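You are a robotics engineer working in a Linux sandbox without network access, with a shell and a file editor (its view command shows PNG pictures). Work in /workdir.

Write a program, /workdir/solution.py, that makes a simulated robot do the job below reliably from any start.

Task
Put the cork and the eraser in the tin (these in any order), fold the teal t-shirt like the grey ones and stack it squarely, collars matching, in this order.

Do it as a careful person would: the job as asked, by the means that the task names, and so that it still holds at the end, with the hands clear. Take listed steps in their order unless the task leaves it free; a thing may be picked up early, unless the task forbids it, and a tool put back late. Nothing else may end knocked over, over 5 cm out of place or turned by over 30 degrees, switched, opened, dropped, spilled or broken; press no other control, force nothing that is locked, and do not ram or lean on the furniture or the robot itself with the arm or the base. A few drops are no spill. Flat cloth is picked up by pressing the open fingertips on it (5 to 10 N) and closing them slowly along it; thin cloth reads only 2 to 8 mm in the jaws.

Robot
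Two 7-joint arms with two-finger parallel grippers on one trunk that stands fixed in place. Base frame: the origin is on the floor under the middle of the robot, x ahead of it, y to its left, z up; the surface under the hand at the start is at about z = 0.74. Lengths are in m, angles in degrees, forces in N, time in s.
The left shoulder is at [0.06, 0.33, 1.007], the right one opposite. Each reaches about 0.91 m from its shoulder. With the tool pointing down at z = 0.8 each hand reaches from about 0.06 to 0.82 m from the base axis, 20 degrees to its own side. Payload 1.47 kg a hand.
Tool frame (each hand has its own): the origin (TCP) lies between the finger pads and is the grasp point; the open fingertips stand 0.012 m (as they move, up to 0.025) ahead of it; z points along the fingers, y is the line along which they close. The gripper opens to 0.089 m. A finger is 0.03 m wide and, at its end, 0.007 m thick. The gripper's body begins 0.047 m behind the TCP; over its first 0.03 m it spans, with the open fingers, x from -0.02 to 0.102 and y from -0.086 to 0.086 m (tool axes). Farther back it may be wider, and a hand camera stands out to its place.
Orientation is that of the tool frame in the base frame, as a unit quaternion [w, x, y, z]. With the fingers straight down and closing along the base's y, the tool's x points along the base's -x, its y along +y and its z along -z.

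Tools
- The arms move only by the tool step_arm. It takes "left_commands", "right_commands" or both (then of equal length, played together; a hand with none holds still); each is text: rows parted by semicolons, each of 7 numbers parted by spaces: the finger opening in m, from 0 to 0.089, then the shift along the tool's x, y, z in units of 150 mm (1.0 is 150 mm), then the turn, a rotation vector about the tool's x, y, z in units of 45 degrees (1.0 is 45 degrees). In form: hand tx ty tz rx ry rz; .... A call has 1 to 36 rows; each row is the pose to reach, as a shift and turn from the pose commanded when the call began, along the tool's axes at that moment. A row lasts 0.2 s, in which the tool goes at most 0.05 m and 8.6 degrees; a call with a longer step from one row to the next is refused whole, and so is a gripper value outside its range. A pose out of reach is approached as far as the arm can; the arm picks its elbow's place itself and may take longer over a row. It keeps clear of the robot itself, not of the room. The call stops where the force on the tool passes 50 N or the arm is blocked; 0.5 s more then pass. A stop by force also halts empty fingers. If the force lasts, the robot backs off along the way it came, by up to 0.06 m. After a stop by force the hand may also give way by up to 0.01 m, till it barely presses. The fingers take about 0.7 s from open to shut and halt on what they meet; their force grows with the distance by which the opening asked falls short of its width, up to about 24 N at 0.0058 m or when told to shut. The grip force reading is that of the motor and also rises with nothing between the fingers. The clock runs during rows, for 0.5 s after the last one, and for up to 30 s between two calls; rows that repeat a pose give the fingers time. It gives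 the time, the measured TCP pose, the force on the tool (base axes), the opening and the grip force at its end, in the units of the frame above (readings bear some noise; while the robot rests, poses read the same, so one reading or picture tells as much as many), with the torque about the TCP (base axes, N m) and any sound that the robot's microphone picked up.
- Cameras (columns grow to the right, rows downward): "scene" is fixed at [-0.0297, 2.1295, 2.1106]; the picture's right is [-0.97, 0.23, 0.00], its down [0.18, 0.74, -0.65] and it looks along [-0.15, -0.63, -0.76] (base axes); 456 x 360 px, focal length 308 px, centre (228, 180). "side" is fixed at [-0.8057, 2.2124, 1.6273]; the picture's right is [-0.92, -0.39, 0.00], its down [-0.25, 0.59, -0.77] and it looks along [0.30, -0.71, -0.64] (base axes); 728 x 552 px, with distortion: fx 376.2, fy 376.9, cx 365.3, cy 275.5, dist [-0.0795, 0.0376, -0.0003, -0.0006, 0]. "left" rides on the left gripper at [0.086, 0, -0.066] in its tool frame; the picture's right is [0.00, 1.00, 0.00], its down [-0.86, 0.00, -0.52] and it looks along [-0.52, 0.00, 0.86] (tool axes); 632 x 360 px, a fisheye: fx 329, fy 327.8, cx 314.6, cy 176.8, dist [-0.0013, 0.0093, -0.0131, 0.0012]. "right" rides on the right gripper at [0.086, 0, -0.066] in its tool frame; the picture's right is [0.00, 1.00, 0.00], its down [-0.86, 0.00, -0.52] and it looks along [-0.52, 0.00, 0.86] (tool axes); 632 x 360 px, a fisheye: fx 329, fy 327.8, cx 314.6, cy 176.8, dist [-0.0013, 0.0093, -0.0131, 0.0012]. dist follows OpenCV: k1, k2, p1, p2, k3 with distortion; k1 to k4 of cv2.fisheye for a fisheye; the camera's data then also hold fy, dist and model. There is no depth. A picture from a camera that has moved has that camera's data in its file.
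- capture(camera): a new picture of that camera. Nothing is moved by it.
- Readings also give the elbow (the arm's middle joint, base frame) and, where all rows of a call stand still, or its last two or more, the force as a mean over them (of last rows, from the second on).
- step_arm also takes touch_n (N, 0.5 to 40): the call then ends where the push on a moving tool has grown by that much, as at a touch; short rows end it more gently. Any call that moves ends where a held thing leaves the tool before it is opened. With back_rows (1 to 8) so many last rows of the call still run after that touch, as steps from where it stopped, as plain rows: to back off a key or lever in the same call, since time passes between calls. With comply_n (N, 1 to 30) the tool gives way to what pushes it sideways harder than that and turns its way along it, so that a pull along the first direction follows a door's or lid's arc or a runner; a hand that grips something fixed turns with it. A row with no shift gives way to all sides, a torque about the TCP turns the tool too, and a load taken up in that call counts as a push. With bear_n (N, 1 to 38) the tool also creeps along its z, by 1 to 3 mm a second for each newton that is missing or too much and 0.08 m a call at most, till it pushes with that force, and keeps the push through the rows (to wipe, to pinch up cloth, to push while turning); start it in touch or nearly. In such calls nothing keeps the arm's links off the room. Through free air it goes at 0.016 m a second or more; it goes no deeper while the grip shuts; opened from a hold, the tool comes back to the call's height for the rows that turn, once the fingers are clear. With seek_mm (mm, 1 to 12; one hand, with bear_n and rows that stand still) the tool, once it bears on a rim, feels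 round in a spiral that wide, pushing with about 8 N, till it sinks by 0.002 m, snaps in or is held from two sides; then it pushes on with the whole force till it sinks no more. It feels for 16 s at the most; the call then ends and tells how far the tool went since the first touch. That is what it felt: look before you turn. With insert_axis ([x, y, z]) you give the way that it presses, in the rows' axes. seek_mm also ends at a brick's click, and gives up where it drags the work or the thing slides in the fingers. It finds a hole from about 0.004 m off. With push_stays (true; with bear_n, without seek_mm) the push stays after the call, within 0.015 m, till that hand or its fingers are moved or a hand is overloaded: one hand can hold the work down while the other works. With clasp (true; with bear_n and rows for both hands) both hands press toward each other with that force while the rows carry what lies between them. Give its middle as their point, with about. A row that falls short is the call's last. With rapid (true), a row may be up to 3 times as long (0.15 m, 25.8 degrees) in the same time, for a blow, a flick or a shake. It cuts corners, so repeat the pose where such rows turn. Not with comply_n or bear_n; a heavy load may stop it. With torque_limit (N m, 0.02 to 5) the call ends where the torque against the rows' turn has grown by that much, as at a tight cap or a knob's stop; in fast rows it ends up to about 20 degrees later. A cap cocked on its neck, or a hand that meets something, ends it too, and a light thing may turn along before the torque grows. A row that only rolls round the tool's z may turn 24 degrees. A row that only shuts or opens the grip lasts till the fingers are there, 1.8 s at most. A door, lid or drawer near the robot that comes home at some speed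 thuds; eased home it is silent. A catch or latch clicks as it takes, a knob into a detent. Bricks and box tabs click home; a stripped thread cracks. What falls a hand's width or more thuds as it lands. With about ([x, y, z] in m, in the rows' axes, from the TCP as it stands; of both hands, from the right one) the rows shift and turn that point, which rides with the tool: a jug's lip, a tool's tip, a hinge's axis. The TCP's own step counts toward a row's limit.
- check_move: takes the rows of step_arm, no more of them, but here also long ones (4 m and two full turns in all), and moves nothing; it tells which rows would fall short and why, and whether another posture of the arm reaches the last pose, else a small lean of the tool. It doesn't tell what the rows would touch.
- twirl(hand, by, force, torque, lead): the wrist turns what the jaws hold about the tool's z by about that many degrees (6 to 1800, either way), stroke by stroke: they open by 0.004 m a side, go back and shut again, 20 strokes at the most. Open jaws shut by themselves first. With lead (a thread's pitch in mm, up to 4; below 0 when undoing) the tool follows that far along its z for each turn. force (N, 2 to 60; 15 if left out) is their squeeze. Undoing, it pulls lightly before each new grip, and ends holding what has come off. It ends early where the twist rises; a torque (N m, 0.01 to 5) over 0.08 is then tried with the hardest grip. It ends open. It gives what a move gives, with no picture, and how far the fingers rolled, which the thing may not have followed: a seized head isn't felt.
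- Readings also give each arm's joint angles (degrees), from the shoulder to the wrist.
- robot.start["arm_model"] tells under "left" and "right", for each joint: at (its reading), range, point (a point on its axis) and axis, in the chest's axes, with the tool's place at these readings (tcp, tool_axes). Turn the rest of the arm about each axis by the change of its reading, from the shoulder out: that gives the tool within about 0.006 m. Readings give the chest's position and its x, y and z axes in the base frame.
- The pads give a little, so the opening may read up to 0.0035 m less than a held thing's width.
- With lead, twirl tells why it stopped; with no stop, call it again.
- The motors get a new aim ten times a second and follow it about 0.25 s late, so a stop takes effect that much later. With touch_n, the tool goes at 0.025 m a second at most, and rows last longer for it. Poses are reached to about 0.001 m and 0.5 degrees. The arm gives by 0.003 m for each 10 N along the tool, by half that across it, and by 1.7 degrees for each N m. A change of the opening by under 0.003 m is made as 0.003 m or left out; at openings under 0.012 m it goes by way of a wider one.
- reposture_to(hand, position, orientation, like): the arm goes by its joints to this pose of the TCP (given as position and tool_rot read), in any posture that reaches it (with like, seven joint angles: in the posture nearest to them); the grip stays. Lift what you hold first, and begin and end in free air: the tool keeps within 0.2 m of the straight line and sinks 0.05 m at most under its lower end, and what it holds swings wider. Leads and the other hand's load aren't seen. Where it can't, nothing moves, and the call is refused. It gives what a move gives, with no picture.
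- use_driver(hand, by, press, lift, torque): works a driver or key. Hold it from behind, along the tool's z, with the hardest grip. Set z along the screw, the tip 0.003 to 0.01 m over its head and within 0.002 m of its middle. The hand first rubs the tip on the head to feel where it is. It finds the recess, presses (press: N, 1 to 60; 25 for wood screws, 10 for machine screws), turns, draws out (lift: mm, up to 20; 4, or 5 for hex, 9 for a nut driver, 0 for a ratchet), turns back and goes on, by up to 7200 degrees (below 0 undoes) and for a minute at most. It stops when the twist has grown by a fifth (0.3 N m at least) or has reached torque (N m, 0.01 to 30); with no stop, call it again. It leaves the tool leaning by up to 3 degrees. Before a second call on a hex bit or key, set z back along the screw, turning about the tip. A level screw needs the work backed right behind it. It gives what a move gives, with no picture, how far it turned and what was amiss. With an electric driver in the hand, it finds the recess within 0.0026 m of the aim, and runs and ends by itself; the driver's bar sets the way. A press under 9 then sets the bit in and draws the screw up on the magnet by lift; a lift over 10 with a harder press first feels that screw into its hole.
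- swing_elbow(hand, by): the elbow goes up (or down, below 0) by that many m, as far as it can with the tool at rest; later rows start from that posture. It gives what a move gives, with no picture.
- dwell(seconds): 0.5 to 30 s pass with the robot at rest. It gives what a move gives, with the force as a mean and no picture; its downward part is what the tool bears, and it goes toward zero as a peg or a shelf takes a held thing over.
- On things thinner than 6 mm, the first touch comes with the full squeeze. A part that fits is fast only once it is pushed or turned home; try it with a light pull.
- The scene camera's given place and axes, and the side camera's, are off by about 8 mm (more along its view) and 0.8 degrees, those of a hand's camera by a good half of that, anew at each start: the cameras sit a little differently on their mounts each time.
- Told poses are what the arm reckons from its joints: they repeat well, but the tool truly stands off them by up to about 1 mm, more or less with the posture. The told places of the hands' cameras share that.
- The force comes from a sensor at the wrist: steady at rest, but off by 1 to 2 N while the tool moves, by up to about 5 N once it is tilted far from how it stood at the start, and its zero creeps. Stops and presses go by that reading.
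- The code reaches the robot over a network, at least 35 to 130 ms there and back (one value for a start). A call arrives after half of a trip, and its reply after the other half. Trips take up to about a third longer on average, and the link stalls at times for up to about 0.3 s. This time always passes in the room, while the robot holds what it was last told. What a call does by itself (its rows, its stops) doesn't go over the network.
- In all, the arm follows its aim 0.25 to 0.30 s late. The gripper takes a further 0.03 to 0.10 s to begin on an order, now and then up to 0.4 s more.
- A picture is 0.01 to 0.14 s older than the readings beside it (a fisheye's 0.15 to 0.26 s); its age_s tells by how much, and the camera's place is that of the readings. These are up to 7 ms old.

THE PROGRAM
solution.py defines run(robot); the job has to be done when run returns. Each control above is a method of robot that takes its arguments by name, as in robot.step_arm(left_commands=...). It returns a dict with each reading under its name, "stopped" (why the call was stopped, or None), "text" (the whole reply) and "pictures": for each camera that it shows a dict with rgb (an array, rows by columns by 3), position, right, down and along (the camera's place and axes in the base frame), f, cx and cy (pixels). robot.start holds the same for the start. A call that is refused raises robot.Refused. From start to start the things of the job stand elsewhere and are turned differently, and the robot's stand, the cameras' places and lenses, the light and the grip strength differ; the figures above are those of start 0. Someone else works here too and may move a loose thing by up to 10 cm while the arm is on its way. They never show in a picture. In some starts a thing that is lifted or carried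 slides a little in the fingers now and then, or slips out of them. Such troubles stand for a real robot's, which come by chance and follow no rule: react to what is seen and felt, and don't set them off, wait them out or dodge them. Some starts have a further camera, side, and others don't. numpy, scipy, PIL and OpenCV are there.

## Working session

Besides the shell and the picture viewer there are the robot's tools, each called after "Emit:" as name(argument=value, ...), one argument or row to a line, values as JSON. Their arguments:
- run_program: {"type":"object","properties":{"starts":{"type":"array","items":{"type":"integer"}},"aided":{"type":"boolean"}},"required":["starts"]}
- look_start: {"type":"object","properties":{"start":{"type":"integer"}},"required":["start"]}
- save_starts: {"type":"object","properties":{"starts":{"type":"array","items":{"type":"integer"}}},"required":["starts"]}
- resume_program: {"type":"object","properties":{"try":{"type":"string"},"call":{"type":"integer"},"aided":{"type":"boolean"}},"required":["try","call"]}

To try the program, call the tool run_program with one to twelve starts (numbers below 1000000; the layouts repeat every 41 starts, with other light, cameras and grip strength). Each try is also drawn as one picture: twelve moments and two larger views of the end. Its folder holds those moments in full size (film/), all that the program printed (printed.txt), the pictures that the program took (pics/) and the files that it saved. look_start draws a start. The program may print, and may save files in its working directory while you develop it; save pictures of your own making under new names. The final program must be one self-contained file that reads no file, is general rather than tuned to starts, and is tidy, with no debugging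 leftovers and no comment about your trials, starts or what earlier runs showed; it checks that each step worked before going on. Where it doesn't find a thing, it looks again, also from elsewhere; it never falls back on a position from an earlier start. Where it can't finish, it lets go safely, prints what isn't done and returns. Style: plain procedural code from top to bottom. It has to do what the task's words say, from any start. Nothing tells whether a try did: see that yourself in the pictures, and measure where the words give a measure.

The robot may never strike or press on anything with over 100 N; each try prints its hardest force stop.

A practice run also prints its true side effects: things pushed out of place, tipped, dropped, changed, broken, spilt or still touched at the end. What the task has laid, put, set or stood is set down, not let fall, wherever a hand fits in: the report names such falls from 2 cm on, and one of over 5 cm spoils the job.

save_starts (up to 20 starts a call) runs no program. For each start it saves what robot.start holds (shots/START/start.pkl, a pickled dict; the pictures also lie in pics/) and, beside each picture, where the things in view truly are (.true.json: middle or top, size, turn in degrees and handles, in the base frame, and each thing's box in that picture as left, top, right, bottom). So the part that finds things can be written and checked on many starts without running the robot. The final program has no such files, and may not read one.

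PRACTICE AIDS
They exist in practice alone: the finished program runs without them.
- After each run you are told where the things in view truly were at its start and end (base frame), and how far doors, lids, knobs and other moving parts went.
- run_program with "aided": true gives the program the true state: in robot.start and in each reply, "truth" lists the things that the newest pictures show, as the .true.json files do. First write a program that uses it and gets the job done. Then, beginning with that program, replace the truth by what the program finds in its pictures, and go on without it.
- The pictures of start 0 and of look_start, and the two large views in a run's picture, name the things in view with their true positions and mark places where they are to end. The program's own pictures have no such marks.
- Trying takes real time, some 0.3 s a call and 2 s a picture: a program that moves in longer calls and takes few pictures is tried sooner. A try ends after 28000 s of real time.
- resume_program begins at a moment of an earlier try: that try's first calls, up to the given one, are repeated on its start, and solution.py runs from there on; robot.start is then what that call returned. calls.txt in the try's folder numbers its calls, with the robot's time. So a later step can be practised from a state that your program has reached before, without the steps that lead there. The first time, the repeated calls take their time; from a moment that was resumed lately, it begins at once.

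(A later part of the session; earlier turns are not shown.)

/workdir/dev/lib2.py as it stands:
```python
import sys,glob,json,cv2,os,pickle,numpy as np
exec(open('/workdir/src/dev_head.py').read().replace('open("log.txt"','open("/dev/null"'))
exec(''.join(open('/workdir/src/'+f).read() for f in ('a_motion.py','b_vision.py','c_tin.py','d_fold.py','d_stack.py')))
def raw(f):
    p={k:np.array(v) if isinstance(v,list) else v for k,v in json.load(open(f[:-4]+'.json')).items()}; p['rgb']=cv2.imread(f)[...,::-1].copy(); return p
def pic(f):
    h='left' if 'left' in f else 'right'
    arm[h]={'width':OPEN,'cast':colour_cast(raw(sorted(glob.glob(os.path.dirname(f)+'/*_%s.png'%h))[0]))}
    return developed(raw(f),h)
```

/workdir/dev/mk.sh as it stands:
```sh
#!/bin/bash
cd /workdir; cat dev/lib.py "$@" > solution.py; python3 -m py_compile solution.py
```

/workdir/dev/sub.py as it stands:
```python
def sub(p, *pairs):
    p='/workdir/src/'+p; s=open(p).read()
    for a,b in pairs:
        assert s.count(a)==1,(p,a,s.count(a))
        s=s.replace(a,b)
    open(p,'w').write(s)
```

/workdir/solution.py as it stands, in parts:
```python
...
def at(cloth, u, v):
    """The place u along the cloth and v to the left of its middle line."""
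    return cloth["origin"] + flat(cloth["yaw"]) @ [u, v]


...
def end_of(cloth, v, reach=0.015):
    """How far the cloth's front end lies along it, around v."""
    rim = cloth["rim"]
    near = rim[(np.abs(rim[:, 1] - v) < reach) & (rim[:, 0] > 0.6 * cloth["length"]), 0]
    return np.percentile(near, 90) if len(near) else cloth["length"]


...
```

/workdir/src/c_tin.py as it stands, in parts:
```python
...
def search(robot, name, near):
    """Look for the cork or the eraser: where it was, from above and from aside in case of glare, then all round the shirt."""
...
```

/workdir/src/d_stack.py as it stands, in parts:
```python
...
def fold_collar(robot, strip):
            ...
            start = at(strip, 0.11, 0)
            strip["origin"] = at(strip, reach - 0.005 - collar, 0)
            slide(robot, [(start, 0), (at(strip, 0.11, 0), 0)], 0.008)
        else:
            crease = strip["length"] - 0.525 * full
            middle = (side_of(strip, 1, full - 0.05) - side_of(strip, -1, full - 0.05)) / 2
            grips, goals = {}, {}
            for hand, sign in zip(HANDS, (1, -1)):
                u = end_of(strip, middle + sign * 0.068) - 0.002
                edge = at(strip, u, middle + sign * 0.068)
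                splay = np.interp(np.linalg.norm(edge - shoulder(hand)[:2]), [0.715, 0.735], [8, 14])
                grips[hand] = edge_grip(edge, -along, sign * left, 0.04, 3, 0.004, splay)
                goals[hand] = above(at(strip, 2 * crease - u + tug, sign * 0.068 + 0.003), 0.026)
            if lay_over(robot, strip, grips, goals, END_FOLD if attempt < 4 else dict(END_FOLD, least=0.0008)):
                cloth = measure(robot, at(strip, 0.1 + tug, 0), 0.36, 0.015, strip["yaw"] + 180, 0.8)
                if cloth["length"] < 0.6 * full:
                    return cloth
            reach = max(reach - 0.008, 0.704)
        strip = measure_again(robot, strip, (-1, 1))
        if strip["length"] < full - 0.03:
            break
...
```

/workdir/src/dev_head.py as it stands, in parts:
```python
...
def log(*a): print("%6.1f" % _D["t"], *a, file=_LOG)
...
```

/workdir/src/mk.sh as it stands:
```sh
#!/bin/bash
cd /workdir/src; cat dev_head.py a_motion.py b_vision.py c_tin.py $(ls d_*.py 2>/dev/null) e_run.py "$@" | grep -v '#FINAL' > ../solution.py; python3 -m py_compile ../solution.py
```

```bash
cd /workdir/dev; cat fin2.py; for r in 073 074 075 079 080; do python3 fin2.py $r 2>&1 | cut -c1-200; done | awk '{print $1, $7,$9, "box",$11,$13, "yaw",$15, $21,$22,$23,$24,$25}' | sort -k6 -n | tail -12
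```

```text
# judge runs from saved pictures; the pile's true place comes from piles.pkl by layout
exec(open('/workdir/dev/lib2.py').read())
if not os.path.exists('piles.pkl'):
    P={}
    for f in glob.glob('/workdir/shots/*/pics/*.true.json'):
        for t in json.load(open(f))['things']:
            if t['name'].startswith('folded') and t['centre'][2]>0.76: P[int(f.split('/')[3])%41]=(t['centre'][0],t['centre'][1],t['yaw'])
    pickle.dump(P,open('piles.pkl','wb'))
PL=pickle.load(open('piles.pkl','rb')); tiles=[]
for r in [r for a in sys.argv[1:] for r in sorted(glob.glob('/workdir/runs/%s*'%a))]:
    s=r.split('start')[1]; x,y,yaw=PL[int(s)%41]; yaw+=90; mid=np.array([x,y]); dev=os.path.exists(r+'/log.txt')
    fs=sorted(glob.glob(r+'/pics/*_right.png')+glob.glob(r+'/pics/*_left.png')); cam=fs[-1].split('_')[-1]; fs=[f for f in fs if f.endswith(cam)]
    P=[pic(f) for f in fs[:4]]; p=P[0]
    ax=np.stack([p['right'],p['down'],p['along']],1)@np.linalg.inv(np.array([[0,1,0],[-0.857,0,-0.515],[-0.515,0,0.857]]).T)
    fix=calibrate(P,p['position']-ax@CAMERA,ax); v=mounted(pic(fs[-1-dev]),fix)
    c=cloth_in([v],0.057,yaw,0.8); rim=(cloth_outline([v],0.057)-mid)@flat(yaw)
    if c is None: print(s,'NONE'); continue
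    e=1000*np.array([rim[:,0].max()-0.1145,-rim[:,0].min()-0.1145,rim[:,1].max()-0.0945,-rim[:,1].min()-0.0945])
    print(s,'pile',x,y,yaw,'size %.0f x %.0f'%(1000*c['length'],2000*c['half']),'box %.0f x %.0f'%tuple(1000*np.ptp(rim,axis=0)),'yaw %.1f'%wrap(c['yaw']-yaw),'beyond (collar fold left right)',np.round(e),len(fs)-dev,'pics')
    st=np.arange(-140,140)*0.001; xy=mid+np.stack(np.meshgrid(-st,-st[15:-15],indexing='ij'),-1)@flat(yaw).T
    px=project(v,np.dstack([xy,np.full(xy.shape[:2],TABLE+0.057)])).astype(np.float32)
    im=np.ascontiguousarray(cv2.remap(v['rgb'],px[...,0],px[...,1],cv2.INTER_CUBIC)); im=cv2.convertScaleAbs(im,alpha=1.3)
    cv2.rectangle(im,(125-94,140-114),(125+94,140+114),(255,0,0),1); cv2.putText(im,s,(2,12),0,0.45,(255,255,0),1); tiles.append(im)
while len(tiles)%6: tiles.append(tiles[0]*0)
cv2.imwrite('/workdir/dev/m.jpg',np.vstack([np.hstack(tiles[i:i+6]) for i in range(0,len(tiles),6)])[...,::-1])
376304 223 185 box 227 197 yaw -0.5 [ 2. -4. 6. 2.]
33 222 181 box 222 198 yaw 2.7 [-2. -5. 5. 4.] 28
561581 220 186 box 223 198 yaw 0.9 [-1. -5. 10. -1.] 29
195012 222 186 box 222 199 yaw 2.0 [-2. -5. 8. 2.] 29
696813 223 183 box 228 199 yaw 3.6 [-0. -0. 12. -2.] 28
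786201 221 190 box 221 199 yaw 2.4 [-1. -7. 6. 5.] 28
813263 221 188 box 226 199 yaw 2.8 [ 2. -5. 5. 5.]
539121 223 185 box 222 200 yaw 3.2 [-2. -6. 5. 5.] 28
700070 220 186 box 223 200 yaw -0.7 [-1. -4. 4. 7.] 28
714629 217 192 box 218 200 yaw 2.5 [-4. -7. 1. 10.] 29
886193 221 189 box 223 204 yaw -0.3 [-1. -5. 7. 8.] 29
786201 213 196 box 217 217 yaw 1.8 [-7. -4. 18. 10.] 28
```

```bash
cd /workdir/dev; cat sheet.py; ls ../runs/081_start426093/pics/*_right.png | tail -6; ls ../runs/081_start426093/film; python3 - <<'E'
import cv2,glob,numpy as np
fs=sorted(glob.glob('/workdir/runs/081_start426093/pics/*_right.png'))[-4:]
ims=[cv2.resize(cv2.imread(f),None,fx=1.25,fy=1.25,interpolation=cv2.INTER_CUBIC) for f in fs]
cv2.imwrite('m2.jpg',np.vstack([np.hstack(ims[:2]),np.hstack(ims[2:])]))
E
```

```text
import sys,glob,cv2,numpy as np
d,a,b=sys.argv[1],int(sys.argv[2]),int(sys.argv[3])
fs=sorted(f for f in glob.glob('/workdir/runs/%s/pics/*.png'%d) if f.endswith('right.png') or f.endswith('left.png'))
sel=fs[a:b or None]
ims=[]
for f in sel:
    im=cv2.resize(cv2.imread(f),(505,288)); cv2.putText(im,f.split('/')[-1],(5,20),0,0.6,(0,255,255),2); ims.append(im)
while len(ims)%3: ims.append(ims[0]*0)
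cv2.imwrite(sys.argv[4] if len(sys.argv)>4 else '/workdir/dev/m2.jpg',np.vstack([np.hstack(ims[i:i+3]) for i in range(0,len(ims),3)]))
../runs/081_start426093/pics/155_right.png
../runs/081_start426093/pics/157_right.png
../runs/081_start426093/pics/172_right.png
../runs/081_start426093/pics/177_right.png
../runs/081_start426093/pics/198_right.png
../runs/081_start426093/pics/200_right.png
00_0s.png
01_17s.png
02_40s.png
03_67s.png
04_85s.png
05_109s.png
06_132s.png
07_157s.png
08_187s.png
09_236s.png
10_278s.png
11_322s.png
```

View /workdir/dev/m2.jpg

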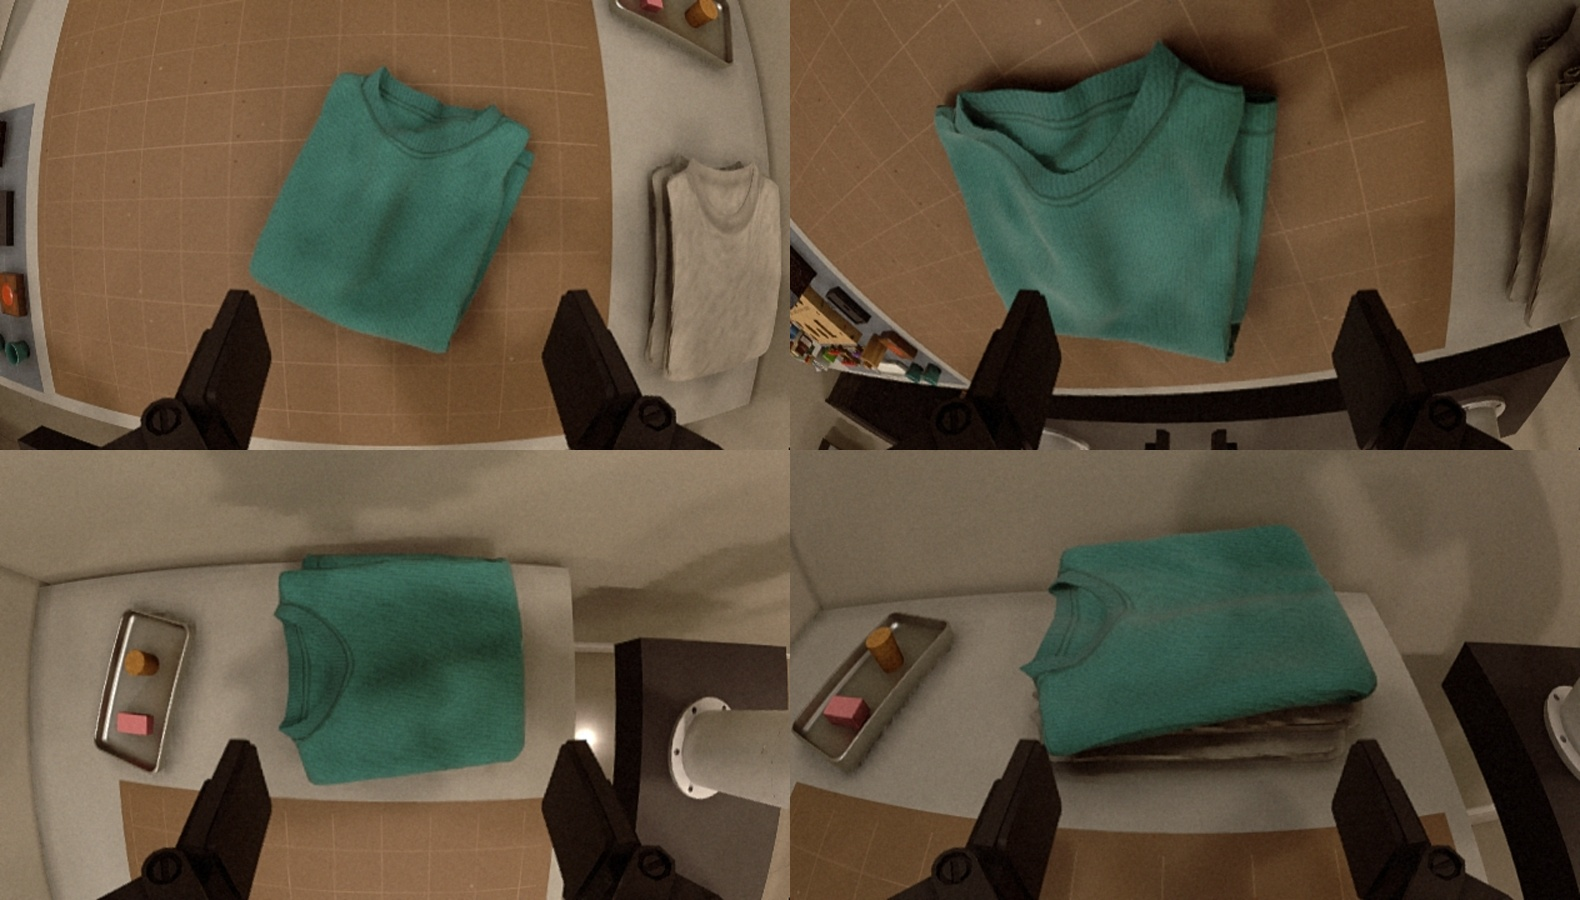

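```bash
cd /workdir/dev; python3 - <<'E'
import glob,re,os,numpy as np
rows=[]
for d in sorted(glob.glob('/workdir/runs/*/log.txt')):
    n=d.split('/')[3]
    if int(n[:3])<57: continue
    t=open(d).read()
    if 'checkpoint strip' not in t or 'stacked' not in t: continue
    s=t[t.index('checkpoint strip'):t.index('checkpoint bundle')]
    P=re.findall(r'pinched \|.*?w=([\d.]+) .*w=([\d.]+)',s); T=re.findall(r'tugged \|.*?w=([\d.]+) .*w=([\d.]+)',s)
    e=t[t.rindex('stacked'):]
    m=re.search(r'left\s+\[(.*?)\] right \[(.*?)\]',e); l,r=(np.array(x.split(),float) for x in m.groups())
    off=re.search(r'OFF \[(.*?)\] (\S+)',e)
    rows.append(((l+r).max(),n,np.array(P[-1],float)*1000,np.array(T[-1],float)*1000,len(P),float(off[2])))
for r in sorted(rows,key=lambda r:-r[0]): print('%.0f'%r[0],*r[1:5],'%.1f'%r[5])
E
```

```text
213 063_start457971 [1.5 4.1] [1.5 3.7] 1 1.5
207 063_start140591 [1.4 5.8] [2.2 2.9] 1 1.4
207 081_start426093 [1.9 4.6] [1.9 2.3] 1 1.2
205 063_start894086 [2.9 4.8] [2. 4.] 1 0.1
203 070_start6 [2.1 5.7] [2.1 2.7] 1 0.5
202 070_start414149 [3.6 4. ] [3.2 2.4] 1 0.4
200 063_start646220 [1.9 5.6] [1.9 3. ] 1 -1.8
199 058_start604671 [1.9 5.1] [1.9 4.8] 1 -0.8
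199 063_start853529 [2.2 6.1] [2.2 2.9] 1 -2.0
199 071_start26 [6.1 1.7] [4.1 1.7] 1 -3.4
199 080_start700070 [4.  3.2] [4.  3.2] 1 -2.4
198 080_start786201 [2.1 5.9] [2.1 2.8] 1 1.2
198 081_start851530 [2. 2.] [2. 2.] 1 0.9
197 071_start37 [2.8 4.8] [2.8 2.8] 2 -0.5
196 058_start192675 [2.  4.8] [2. 4.] 1 -0.4
196 058_start275090 [2.3 4. ] [2.3 3.6] 1 0.3
196 058_start622484 [4.9 6.1] [4.6 2.7] 1 2.3
196 063_start454268 [2. 6.] [2.  2.7] 1 0.3
195 058_start333717 [2.1 4.9] [2.1 4.6] 1 0.3
195 063_start260019 [2.  5.3] [2.  4.8] 1 -2.3
195 071_start34 [6.8 5.6] [6.5 5.2] 1 -0.3
195 079_start539121 [2. 6.] [2.  3.2] 1 2.1
195 081_start661280 [6.  3.3] [2.7 2.7] 1 1.5
194 063_start367623 [5.2 5.9] [4.9 5.6] 1 0.3
194 071_start20 [2.9 4. ] [2.  3.6] 1 -1.6
194 075_start624766 [2. 2.] [2. 2.] 1 0.2
194 079_start175983 [4.  4.3] [3.7 4. ] 1 -1.5
193 058_start835092 [2. 4.] [2.  3.6] 1 0.1
193 079_start149773 [2.1 4.6] [2.1 3.8] 1 1.0
193 079_start696813 [4.5 3.9] [4.5 3.9] 1 2.3
193 080_start107496 [3.6 5.3] [2.  4.8] 1 -0.5
193 081_start394772 [6.7 5.6] [6.3 3.7] 1 -1.3
192 058_start753195 [2.  5.2] [2.  2.8] 1 -2.1
192 063_start671344 [2.4 4. ] [2.4 3.6] 1 0.4
192 075_start156135 [2.  4.8] [2.  4.4] 1 -0.4
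192 079_start924656 [4.  4.7] [1.9 2.5] 1 -1.1
192 080_start977006 [2.  4.8] [2.  4.4] 1 -0.6
192 081_start239106 [2.  5.2] [2.  4.8] 1 -0.9
191 075_start456618 [5.7 2.4] [3.6 2.1] 1 -2.4
190 058_start161955 [4.8 3.8] [4.8 3.5] 1 -4.4
190 058_start466170 [3.2 5.6] [3.2 2.7] 1 -2.1
190 063_start634547 [2.3 1.5] [2.3 1.5] 1 -0.2
190 075_start780506 [6.8 1.6] [6.4 1.6] 1 -0.6
190 080_start31 [4.8 4.8] [4.4 4. ] 1 -0.7
189 079_start885117 [6.5 5.7] [4.6 5.3] 1 -3.8
189 080_start33 [2.  4.8] [2.  2.8] 1 1.7
189 080_start497803 [3.7 5.2] [3.3 4.4] 1 -1.0
188 058_start748543 [7.1 6.7] [6.7 2.7] 1 -1.5
188 058_start959888 [6.  3.6] [6.  3.3] 1 -1.9
188 071_start11 [2.1 3.1] [2.1 2.9] 1 -3.6
188 079_start553409 [1.7 3.6] [1.7 3.1] 1 1.5
188 080_start153051 [6.4 4.1] [6. 2.] 1 1.5
188 080_start335327 [2.1 5.3] [2.1 4.8] 2 -1.5
187 079_start500268 [2.  4.8] [2.  4.4] 1 -0.1
186 058_start457569 [6.3 5.9] [5.9 4.8] 1 -5.1
186 079_start591702 [5.2 2. ] [4.8 2. ] 1 -0.2
186 079_start968873 [2.  5.6] [2.  2.7] 1 1.0
186 081_start353758 [1.9 5.9] [1.9 5.1] 1 -1.3
186 081_start391641 [4.1 4.8] [3.7 4.1] 1 1.1
185 079_start303092 [3.9 5.1] [3.9 2.7] 1 0.9
185 079_start535863 [5.6 2.2] [3.  2.2] 1 -0.3
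185 081_start199725 [5.5 5.3] [2.9 4.4] 1 -1.4
185 081_start405110 [3.2 3.5] [2.9 3.5] 1 1.0
184 081_start537578 [2.4 5.6] [2.4 2.4] 1 -0.8
183 080_start632928 [3.9 4.3] [3.5 3.9] 1 -1.0
183 080_start633446 [6.8 4.7] [6.5 4.4] 1 -0.7
183 081_start482317 [5.6 5.1] [2.4 1.9] 1 -1.4
180 063_start498493 [4.4 4.4] [4.1 4.1] 1 -3.4
179 081_start695471 [2.8 2.8] [2.8 2.8] 1 -3.2
```

```bash
cd /workdir/dev; python3 - <<'E'
import glob,re,os,numpy as np
np.set_printoptions(precision=1,suppress=True,linewidth=200)
rows=[]
for d in sorted(glob.glob('/workdir/runs/*/log.txt')):
    n=d.split('/')[3]
    if int(n[:3])<57: continue
    t=open(d).read()
    if 'checkpoint strip' not in t or 'stacked' not in t: continue
    i=t.index('checkpoint strip'); j=t.index('pinched',i)
    pr=t[t.rindex('pressed',0,j):].split('\n')[0]; pi=t[j:].split('\n')[0]
    def parse(l): return [(np.array(a.split(),float),np.array(b.split(),float),float(c)) for a,b,c in re.findall(r'tip=\[(.*?)\] F=\[(.*?)\] w=([\d.]+)',l)]
    A,B=parse(pr),parse(pi)
    k=t.rindex(' cloth [',0,j); c=t[k:].split('\n')[:3]
    end=np.array(re.search(r'\[(.*?)\]',c[2])[1].split(),float)
    lr=[np.array(x.split(),float)[-2] for x in re.findall(r'\[(.*?)\]',c[1])]
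    rows.append((B[0][2]*1000,B[1][2]*1000,A[0][0][0],A[0][0][1],A[0][0][2]*1000,B[0][0][2]*1000,A[1][0][2]*1000,B[1][0][2]*1000,end[-1]-end[-2],end[0]-end[1],end[-2]-end[1],lr[0]+lr[1],n))
for r in sorted(rows): print('L %.1f R %.1f x %.3f y %.3f zL %.1f %.1f zR %.1f %.1f slopeL %.0f slopeR %.0f asym %.0f width %.0f'%r[:-1],r[-1])
X=np.array([r[:-1] for r in rows]); print(np.round(np.corrcoef(X.T)[0]*100)); print(np.round(np.corrcoef(X.T)[1]*100))
E
```

```text
L 1.4 R 5.8 x 0.702 y 0.084 zL 2.7 3.5 zR 4.8 5.4 slopeL -12 slopeR -11 asym 5 width 185 063_start140591
L 1.5 R 4.1 x 0.702 y 0.141 zL 4.0 4.8 zR 3.8 5.1 slopeL -14 slopeR -13 asym 4 width 186 063_start457971
L 1.7 R 3.6 x 0.699 y 0.132 zL 4.1 5.2 zR 4.4 5.6 slopeL -11 slopeR -10 asym 7 width 179 079_start553409
L 1.9 R 4.6 x 0.699 y 0.089 zL 5.3 6.0 zR 4.3 4.9 slopeL -13 slopeR -12 asym 5 width 178 081_start426093
L 1.9 R 5.1 x 0.695 y 0.090 zL 1.9 2.7 zR 4.4 5.1 slopeL -8 slopeR -13 asym -6 width 176 058_start604671
L 1.9 R 5.6 x 0.663 y 0.037 zL 4.0 4.8 zR 4.6 5.5 slopeL -11 slopeR -12 asym 3 width 183 063_start646220
L 1.9 R 5.9 x 0.698 y 0.134 zL 4.7 5.2 zR 5.1 5.7 slopeL -12 slopeR -11 asym 6 width 177 081_start353758
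L 2.0 R 0.0 x 0.663 y 0.141 zL 3.6 4.2 zR 4.3 4.4 slopeL -9 slopeR -15 asym -5 width 182 071_start37
L 2.0 R 2.0 x 0.697 y 0.141 zL 6.0 6.4 zR 4.9 5.7 slopeL -12 slopeR -11 asym 6 width 179 081_start851530
L 2.0 R 2.0 x 0.703 y 0.087 zL 4.5 5.3 zR 4.5 5.2 slopeL -13 slopeR -11 asym 5 width 178 075_start624766
L 2.0 R 4.0 x 0.660 y 0.136 zL 4.9 5.5 zR 3.2 4.4 slopeL -13 slopeR -14 asym 1 width 179 058_start835092
L 2.0 R 4.8 x 0.662 y 0.136 zL 3.6 4.4 zR 4.7 5.6 slopeL -13 slopeR -11 asym 4 width 178 080_start33
L 2.0 R 4.8 x 0.664 y 0.089 zL 5.9 6.6 zR 3.9 5.2 slopeL -13 slopeR -14 asym 4 width 179 058_start192675
L 2.0 R 4.8 x 0.698 y 0.138 zL 4.2 4.7 zR 5.4 6.8 slopeL -12 slopeR -10 asym 8 width 184 080_start977006
L 2.0 R 4.8 x 0.698 y 0.088 zL 5.1 5.7 zR 4.6 5.9 slopeL -12 slopeR -10 asym 8 width 178 079_start500268
L 2.0 R 4.8 x 0.699 y 0.087 zL 4.5 5.5 zR 4.4 5.4 slopeL -13 slopeR -13 asym 5 width 176 075_start156135
L 2.0 R 5.2 x 0.663 y 0.036 zL 4.5 5.1 zR 5.3 6.3 slopeL -11 slopeR -13 asym 0 width 181 081_start239106
L 2.0 R 5.2 x 0.703 y 0.084 zL 4.3 5.1 zR 3.3 4.2 slopeL -13 slopeR -10 asym 7 width 182 058_start753195
L 2.0 R 5.3 x 0.702 y 0.137 zL 4.0 5.0 zR 4.0 5.0 slopeL -12 slopeR -10 asym 8 width 182 063_start260019
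L 2.0 R 5.6 x 0.699 y 0.086 zL 3.8 4.8 zR 5.1 5.8 slopeL -12 slopeR -12 asym 4 width 180 079_start968873
L 2.0 R 6.0 x 0.662 y 0.139 zL 3.3 3.8 zR 4.0 4.8 slopeL -12 slopeR -13 asym 3 width 180 079_start539121
L 2.0 R 6.0 x 0.702 y 0.084 zL 4.3 4.9 zR 4.4 5.4 slopeL -11 slopeR -9 asym 9 width 180 063_start454268
L 2.1 R 1.7 x 0.697 y 0.092 zL 3.7 4.6 zR 3.1 4.0 slopeL -12 slopeR -9 asym 8 width 180 080_start335327
L 2.1 R 3.1 x 0.664 y 0.133 zL 4.9 5.0 zR 4.6 5.6 slopeL -12 slopeR -14 asym 1 width 176 071_start11
L 2.1 R 4.6 x 0.695 y 0.093 zL 3.8 4.7 zR 4.3 5.6 slopeL -13 slopeR -13 asym 4 width 178 079_start149773
L 2.1 R 4.9 x 0.664 y 0.138 zL 5.1 5.9 zR 4.1 5.4 slopeL -11 slopeR -15 asym -1 width 176 058_start333717
L 2.1 R 5.7 x 0.664 y 0.083 zL 4.5 5.1 zR 4.1 5.0 slopeL -12 slopeR -13 asym 3 width 184 070_start6
L 2.1 R 5.9 x 0.664 y 0.137 zL 3.8 4.7 zR 4.1 5.0 slopeL -13 slopeR -13 asym 4 width 182 080_start786201
L 2.2 R 6.1 x 0.702 y 0.134 zL 4.2 4.9 zR 3.9 5.1 slopeL -13 slopeR -10 asym 7 width 184 063_start853529
L 2.3 R 1.5 x 0.660 y 0.143 zL 3.8 5.2 zR 4.5 5.4 slopeL -9 slopeR -12 asym -5 width 177 063_start634547
L 2.3 R 4.0 x 0.702 y 0.089 zL 5.3 6.2 zR 4.3 5.3 slopeL -11 slopeR -8 asym 9 width 178 058_start275090
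L 2.4 R 4.0 x 0.703 y 0.131 zL 4.7 5.4 zR 4.1 5.2 slopeL -12 slopeR -10 asym 8 width 177 063_start671344
L 2.4 R 5.6 x 0.690 y 0.092 zL 4.6 5.0 zR 3.8 5.0 slopeL -13 slopeR -28 asym 1 width 174 081_start537578
L 2.8 R 2.8 x 0.696 y 0.092 zL 3.9 5.0 zR 3.2 4.8 slopeL -12 slopeR -13 asym 1 width 178 081_start695471
L 2.9 R 4.0 x 0.663 y 0.134 zL 4.2 4.7 zR 3.6 4.4 slopeL -11 slopeR -13 asym 1 width 180 071_start20
L 2.9 R 4.8 x 0.702 y 0.085 zL 5.2 5.7 zR 3.5 4.6 slopeL -12 slopeR -10 asym 7 width 178 063_start894086
L 3.2 R 3.5 x 0.657 y 0.144 zL 4.3 4.8 zR 5.1 6.4 slopeL -10 slopeR -12 asym -7 width 180 081_start405110
L 3.2 R 5.6 x 0.700 y 0.092 zL 4.8 5.2 zR 4.8 5.8 slopeL -11 slopeR -13 asym -1 width 177 058_start466170
L 3.6 R 4.0 x 0.698 y 0.096 zL 4.9 5.7 zR 3.7 5.1 slopeL -13 slopeR -13 asym 0 width 179 070_start414149
L 3.6 R 5.3 x 0.661 y 0.039 zL 5.0 5.8 zR 3.5 4.8 slopeL -13 slopeR -10 asym 7 width 178 080_start107496
L 3.7 R 5.2 x 0.696 y 0.091 zL 4.1 4.9 zR 4.0 5.1 slopeL -13 slopeR -13 asym 2 width 177 080_start497803
L 3.9 R 4.3 x 0.660 y 0.141 zL 4.7 5.2 zR 5.5 6.8 slopeL -10 slopeR -14 asym -3 width 176 080_start632928
L 3.9 R 5.1 x 0.659 y 0.139 zL 4.8 5.6 zR 4.1 5.0 slopeL -24 slopeR -10 asym -6 width 172 079_start303092
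L 4.0 R 3.2 x 0.662 y 0.136 zL 4.6 5.4 zR 3.6 4.5 slopeL -11 slopeR -15 asym -3 width 178 080_start700070
L 4.0 R 4.3 x 0.661 y 0.140 zL 4.0 5.2 zR 4.8 5.9 slopeL -12 slopeR -12 asym 4 width 175 079_start175983
L 4.0 R 4.7 x 0.660 y 0.139 zL 4.2 4.9 zR 3.9 5.4 slopeL -9 slopeR -15 asym -4 width 179 079_start924656
L 4.1 R 4.8 x 0.695 y 0.135 zL 4.6 5.1 zR 5.0 5.9 slopeL -8 slopeR -11 asym 1 width 177 081_start391641
L 4.4 R 4.4 x 0.696 y 0.145 zL 4.0 4.8 zR 4.3 5.5 slopeL -9 slopeR -13 asym -5 width 175 063_start498493
L 4.5 R 3.9 x 0.655 y 0.142 zL 4.0 4.8 zR 4.1 5.5 slopeL -7 slopeR -13 asym -6 width 176 079_start696813
L 4.8 R 3.8 x 0.704 y 0.087 zL 4.7 5.6 zR 3.4 4.5 slopeL -13 slopeR -11 asym 5 width 176 058_start161955
L 4.8 R 4.8 x 0.664 y 0.131 zL 4.8 5.6 zR 4.6 5.5 slopeL -13 slopeR -11 asym 8 width 175 080_start31
L 4.9 R 6.1 x 0.701 y 0.088 zL 4.7 5.5 zR 3.9 4.8 slopeL -13 slopeR -13 asym 3 width 176 058_start622484
L 5.2 R 2.0 x 0.659 y 0.143 zL 3.9 4.6 zR 4.6 6.0 slopeL -20 slopeR -11 asym -5 width 176 079_start591702
L 5.2 R 5.9 x 0.697 y 0.140 zL 3.8 5.0 zR 4.2 5.2 slopeL -9 slopeR -13 asym -6 width 178 063_start367623
L 5.5 R 5.3 x 0.658 y 0.142 zL 4.3 5.0 zR 4.2 5.3 slopeL -10 slopeR -14 asym -2 width 176 081_start199725
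L 5.6 R 2.2 x 0.658 y 0.145 zL 4.7 4.6 zR 4.1 5.1 slopeL -11 slopeR -15 asym -2 width 179 079_start535863
L 5.6 R 5.1 x 0.658 y 0.141 zL 3.9 4.1 zR 4.1 5.4 slopeL -9 slopeR -14 asym -4 width 176 081_start482317
L 5.7 R 2.4 x 0.699 y 0.144 zL 3.9 4.7 zR 3.9 5.1 slopeL -10 slopeR -13 asym -1 width 177 075_start456618
L 6.0 R 3.3 x 0.694 y 0.142 zL 4.4 5.4 zR 5.9 7.1 slopeL -11 slopeR -14 asym -2 width 180 081_start661280
L 6.0 R 3.6 x 0.652 y 0.147 zL 3.6 4.7 zR 4.2 5.2 slopeL -18 slopeR -8 asym -6 width 175 058_start959888
L 6.1 R 1.7 x 0.661 y 0.140 zL 4.3 5.5 zR 3.8 4.5 slopeL -13 slopeR -12 asym 2 width 189 071_start26
L 6.3 R 5.9 x 0.694 y 0.147 zL 3.9 5.1 zR 3.8 4.8 slopeL -9 slopeR -10 asym -6 width 176 058_start457569
L 6.4 R 4.1 x 0.652 y 0.142 zL 4.0 5.1 zR 4.4 5.4 slopeL -8 slopeR -11 asym -5 width 179 080_start153051
L 6.5 R 5.7 x 0.690 y 0.148 zL 3.6 4.6 zR 5.8 6.5 slopeL -11 slopeR -31 asym -2 width 173 079_start885117
L 6.7 R 5.6 x 0.654 y 0.143 zL 5.0 5.7 zR 3.5 4.5 slopeL -8 slopeR -12 asym -5 width 178 081_start394772
L 6.8 R 1.6 x 0.656 y 0.146 zL 3.6 4.9 zR 4.2 5.4 slopeL -8 slopeR -12 asym -6 width 181 075_start780506
L 6.8 R 4.7 x 0.650 y 0.148 zL 3.8 5.0 zR 4.1 5.2 slopeL -7 slopeR -27 asym -4 width 169 080_start633446
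L 6.8 R 5.6 x 0.652 y 0.146 zL 4.0 5.0 zR 4.4 5.1 slopeL -9 slopeR -13 asym -6 width 171 071_start34
L 7.1 R 6.7 x 0.657 y 0.097 zL 4.2 5.3 zR 4.2 5.5 slopeL -17 slopeR -9 asym -7 width 178 058_start748543
[100.  -3. -40.  43. -10.   3.  -1.   5.  15. -21. -63. -39.]
[ -3. 100.  13. -28.  -2.  -4.   7.  10.  -5.  -7.  14. -13.]
```

```bash
cd /workdir; sed -n '/^def find_wall/,$p' src/b_vision.py | sed -n '1,200p'
```

```text
def find_wall(views, pile):
    """The y of the wall: just behind the table's long edge beyond the pile, else just behind the pile."""
    corner = pile["middle"][1] - np.abs(flat(pile["yaw"])[1]) @ pile["size"] / 2
    edge = 0
    for view in views:
        grey, xy = plan_view(view, 0, np.array([pile["middle"][0] + 0.1, corner]), 0, 0.22, 0.002)
        edge = edge + np.median(np.abs(np.nan_to_num(np.gradient(grey, axis=1))), axis=0) / len(views)
    edge[(xy[0, :, 1] > corner - 0.01) | (xy[0, :, 1] < corner - 0.13)] = 0
    return xy[0, edge.argmax(), 1] - 0.012 if edge.max() > 0.008 else corner - 0.02


def cloth_outline(views, height):
    return np.concatenate([on_level(view, teal_edge(view)[0], height)[:, :2] for view in views])


def cloth_in(views, height, yaw=0.0, straight=0.5, guides=(-1, 1)):
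    """The shirt as it lies, in a frame from the middle of its rear end along roughly yaw. None unless both ends are seen.

    straight is the part of its length, from the rear, whose sides are straight; guides are the sides that set the yaw.
    """
    rim = cloth_outline(views, height)
    if len(rim) < 200:
        return None
    for _ in range(3):
        u, v = (rim @ flat(yaw)).T
        rear, front = np.percentile(u, [2, 99.5])
        body = (u > rear + 0.03) & (u < rear + straight * (front - rear))
        middle = np.percentile(v[body], [5, 95]).mean() if body.any() else 0
        sides = {sign: body & (sign * (v - middle) > 0.04) for sign in (-1, 1)}
        if min(side.sum() for side in sides.values()) < 15:
            return None
        right, left = (np.median(v[side]) for side in sides.values())
        origin = flat(yaw) @ [np.median(u[u < rear + 0.01]), (left + right) / 2]
        yaw += np.mean([heading([1, np.polyfit(u[sides[sign]], v[sides[sign]], 1)[0]]) for sign in guides])
    own = (rim - origin) @ flat(yaw)
    length, ends = np.percentile(own[:, 0], 99.5), own[np.abs(own[:, 1]) < 0.3 * (left - right), 0]
    if not ((ends < 0.3 * length).any() and (ends > 0.7 * length).any()):
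        return None
    return {"origin": origin, "yaw": yaw, "length": length, "half": (left - right) / 2, "rim": own, "height": height}


def at(cloth, u, v):
    """The place u along the cloth and v to the left of its middle line."""
    return cloth["origin"] + flat(cloth["yaw"]) @ [u, v]


def middle_of(cloth):
    return at(cloth, cloth["length"] / 2, 0)


def side_of(cloth, sign, u, reach=0.015):
    """How far out the cloth's edge lies on that side, around u."""
    rim = cloth["rim"]
    near = sign * rim[np.abs(rim[:, 0] - u) < reach, 1]
    return np.percentile(near[near > 0], 90) if (near > 0).any() else cloth["half"]


def end_of(cloth, v, reach=0.015):
    """How far the cloth's front end lies along it, around v."""
    rim = cloth["rim"]
    near = rim[(np.abs(rim[:, 1] - v) < reach) & (rim[:, 0] > 0.6 * cloth["length"]), 0]
    return np.percentile(near, 90) if len(near) else cloth["length"]


def tip_of(cloth, sign):
    """The outermost point on that side."""
    return cloth["rim"][np.argsort(-sign * cloth["rim"][:, 1])[:3]].mean(0)


def still_there(view, cloth):
    """Whether the view shows the cloth's edge where it was measured."""
    seen = (cloth_outline([view], cloth["height"]) - cloth["origin"]) @ flat(cloth["yaw"])
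    seen = seen[np.linalg.norm(at(cloth, 0, 0) + seen @ flat(cloth["yaw"]).T - view["eye"][:2], axis=1) < 0.2]
    gaps = np.linalg.norm(seen[:, None] - cloth["rim"], axis=2).min(1)
    log("still there?", len(seen), np.percentile(gaps, [50, 75, 90]) if len(seen) else None)  #DEV
    return len(seen) > 20 and np.median(gaps) < 0.008
```

```bash
cd /workdir; rm -rf src_bak6; cp -r src src_bak6; cd dev; python3 - <<'E'
from sub import sub
sub('d_fold.py' if False else 'd_stack.py',('''                u = end_of(strip, middle + sign * 0.068) - 0.002
                edge = at(strip, u, middle + sign * 0.068)
''','''                v = sign * 0.074
                u = end_of(strip, middle + v) - 0.002
                edge = at(strip, u, middle + v)
'''),('''2 * crease - u + tug, sign * 0.068 + 0.003), 0.026)''','''2 * crease - u + tug, v + 0.003), 0.026)'''))
E
cd ..; src/mk.sh; grep -n "0.074" solution.py
```

```text
1238:                v = sign * 0.074
```

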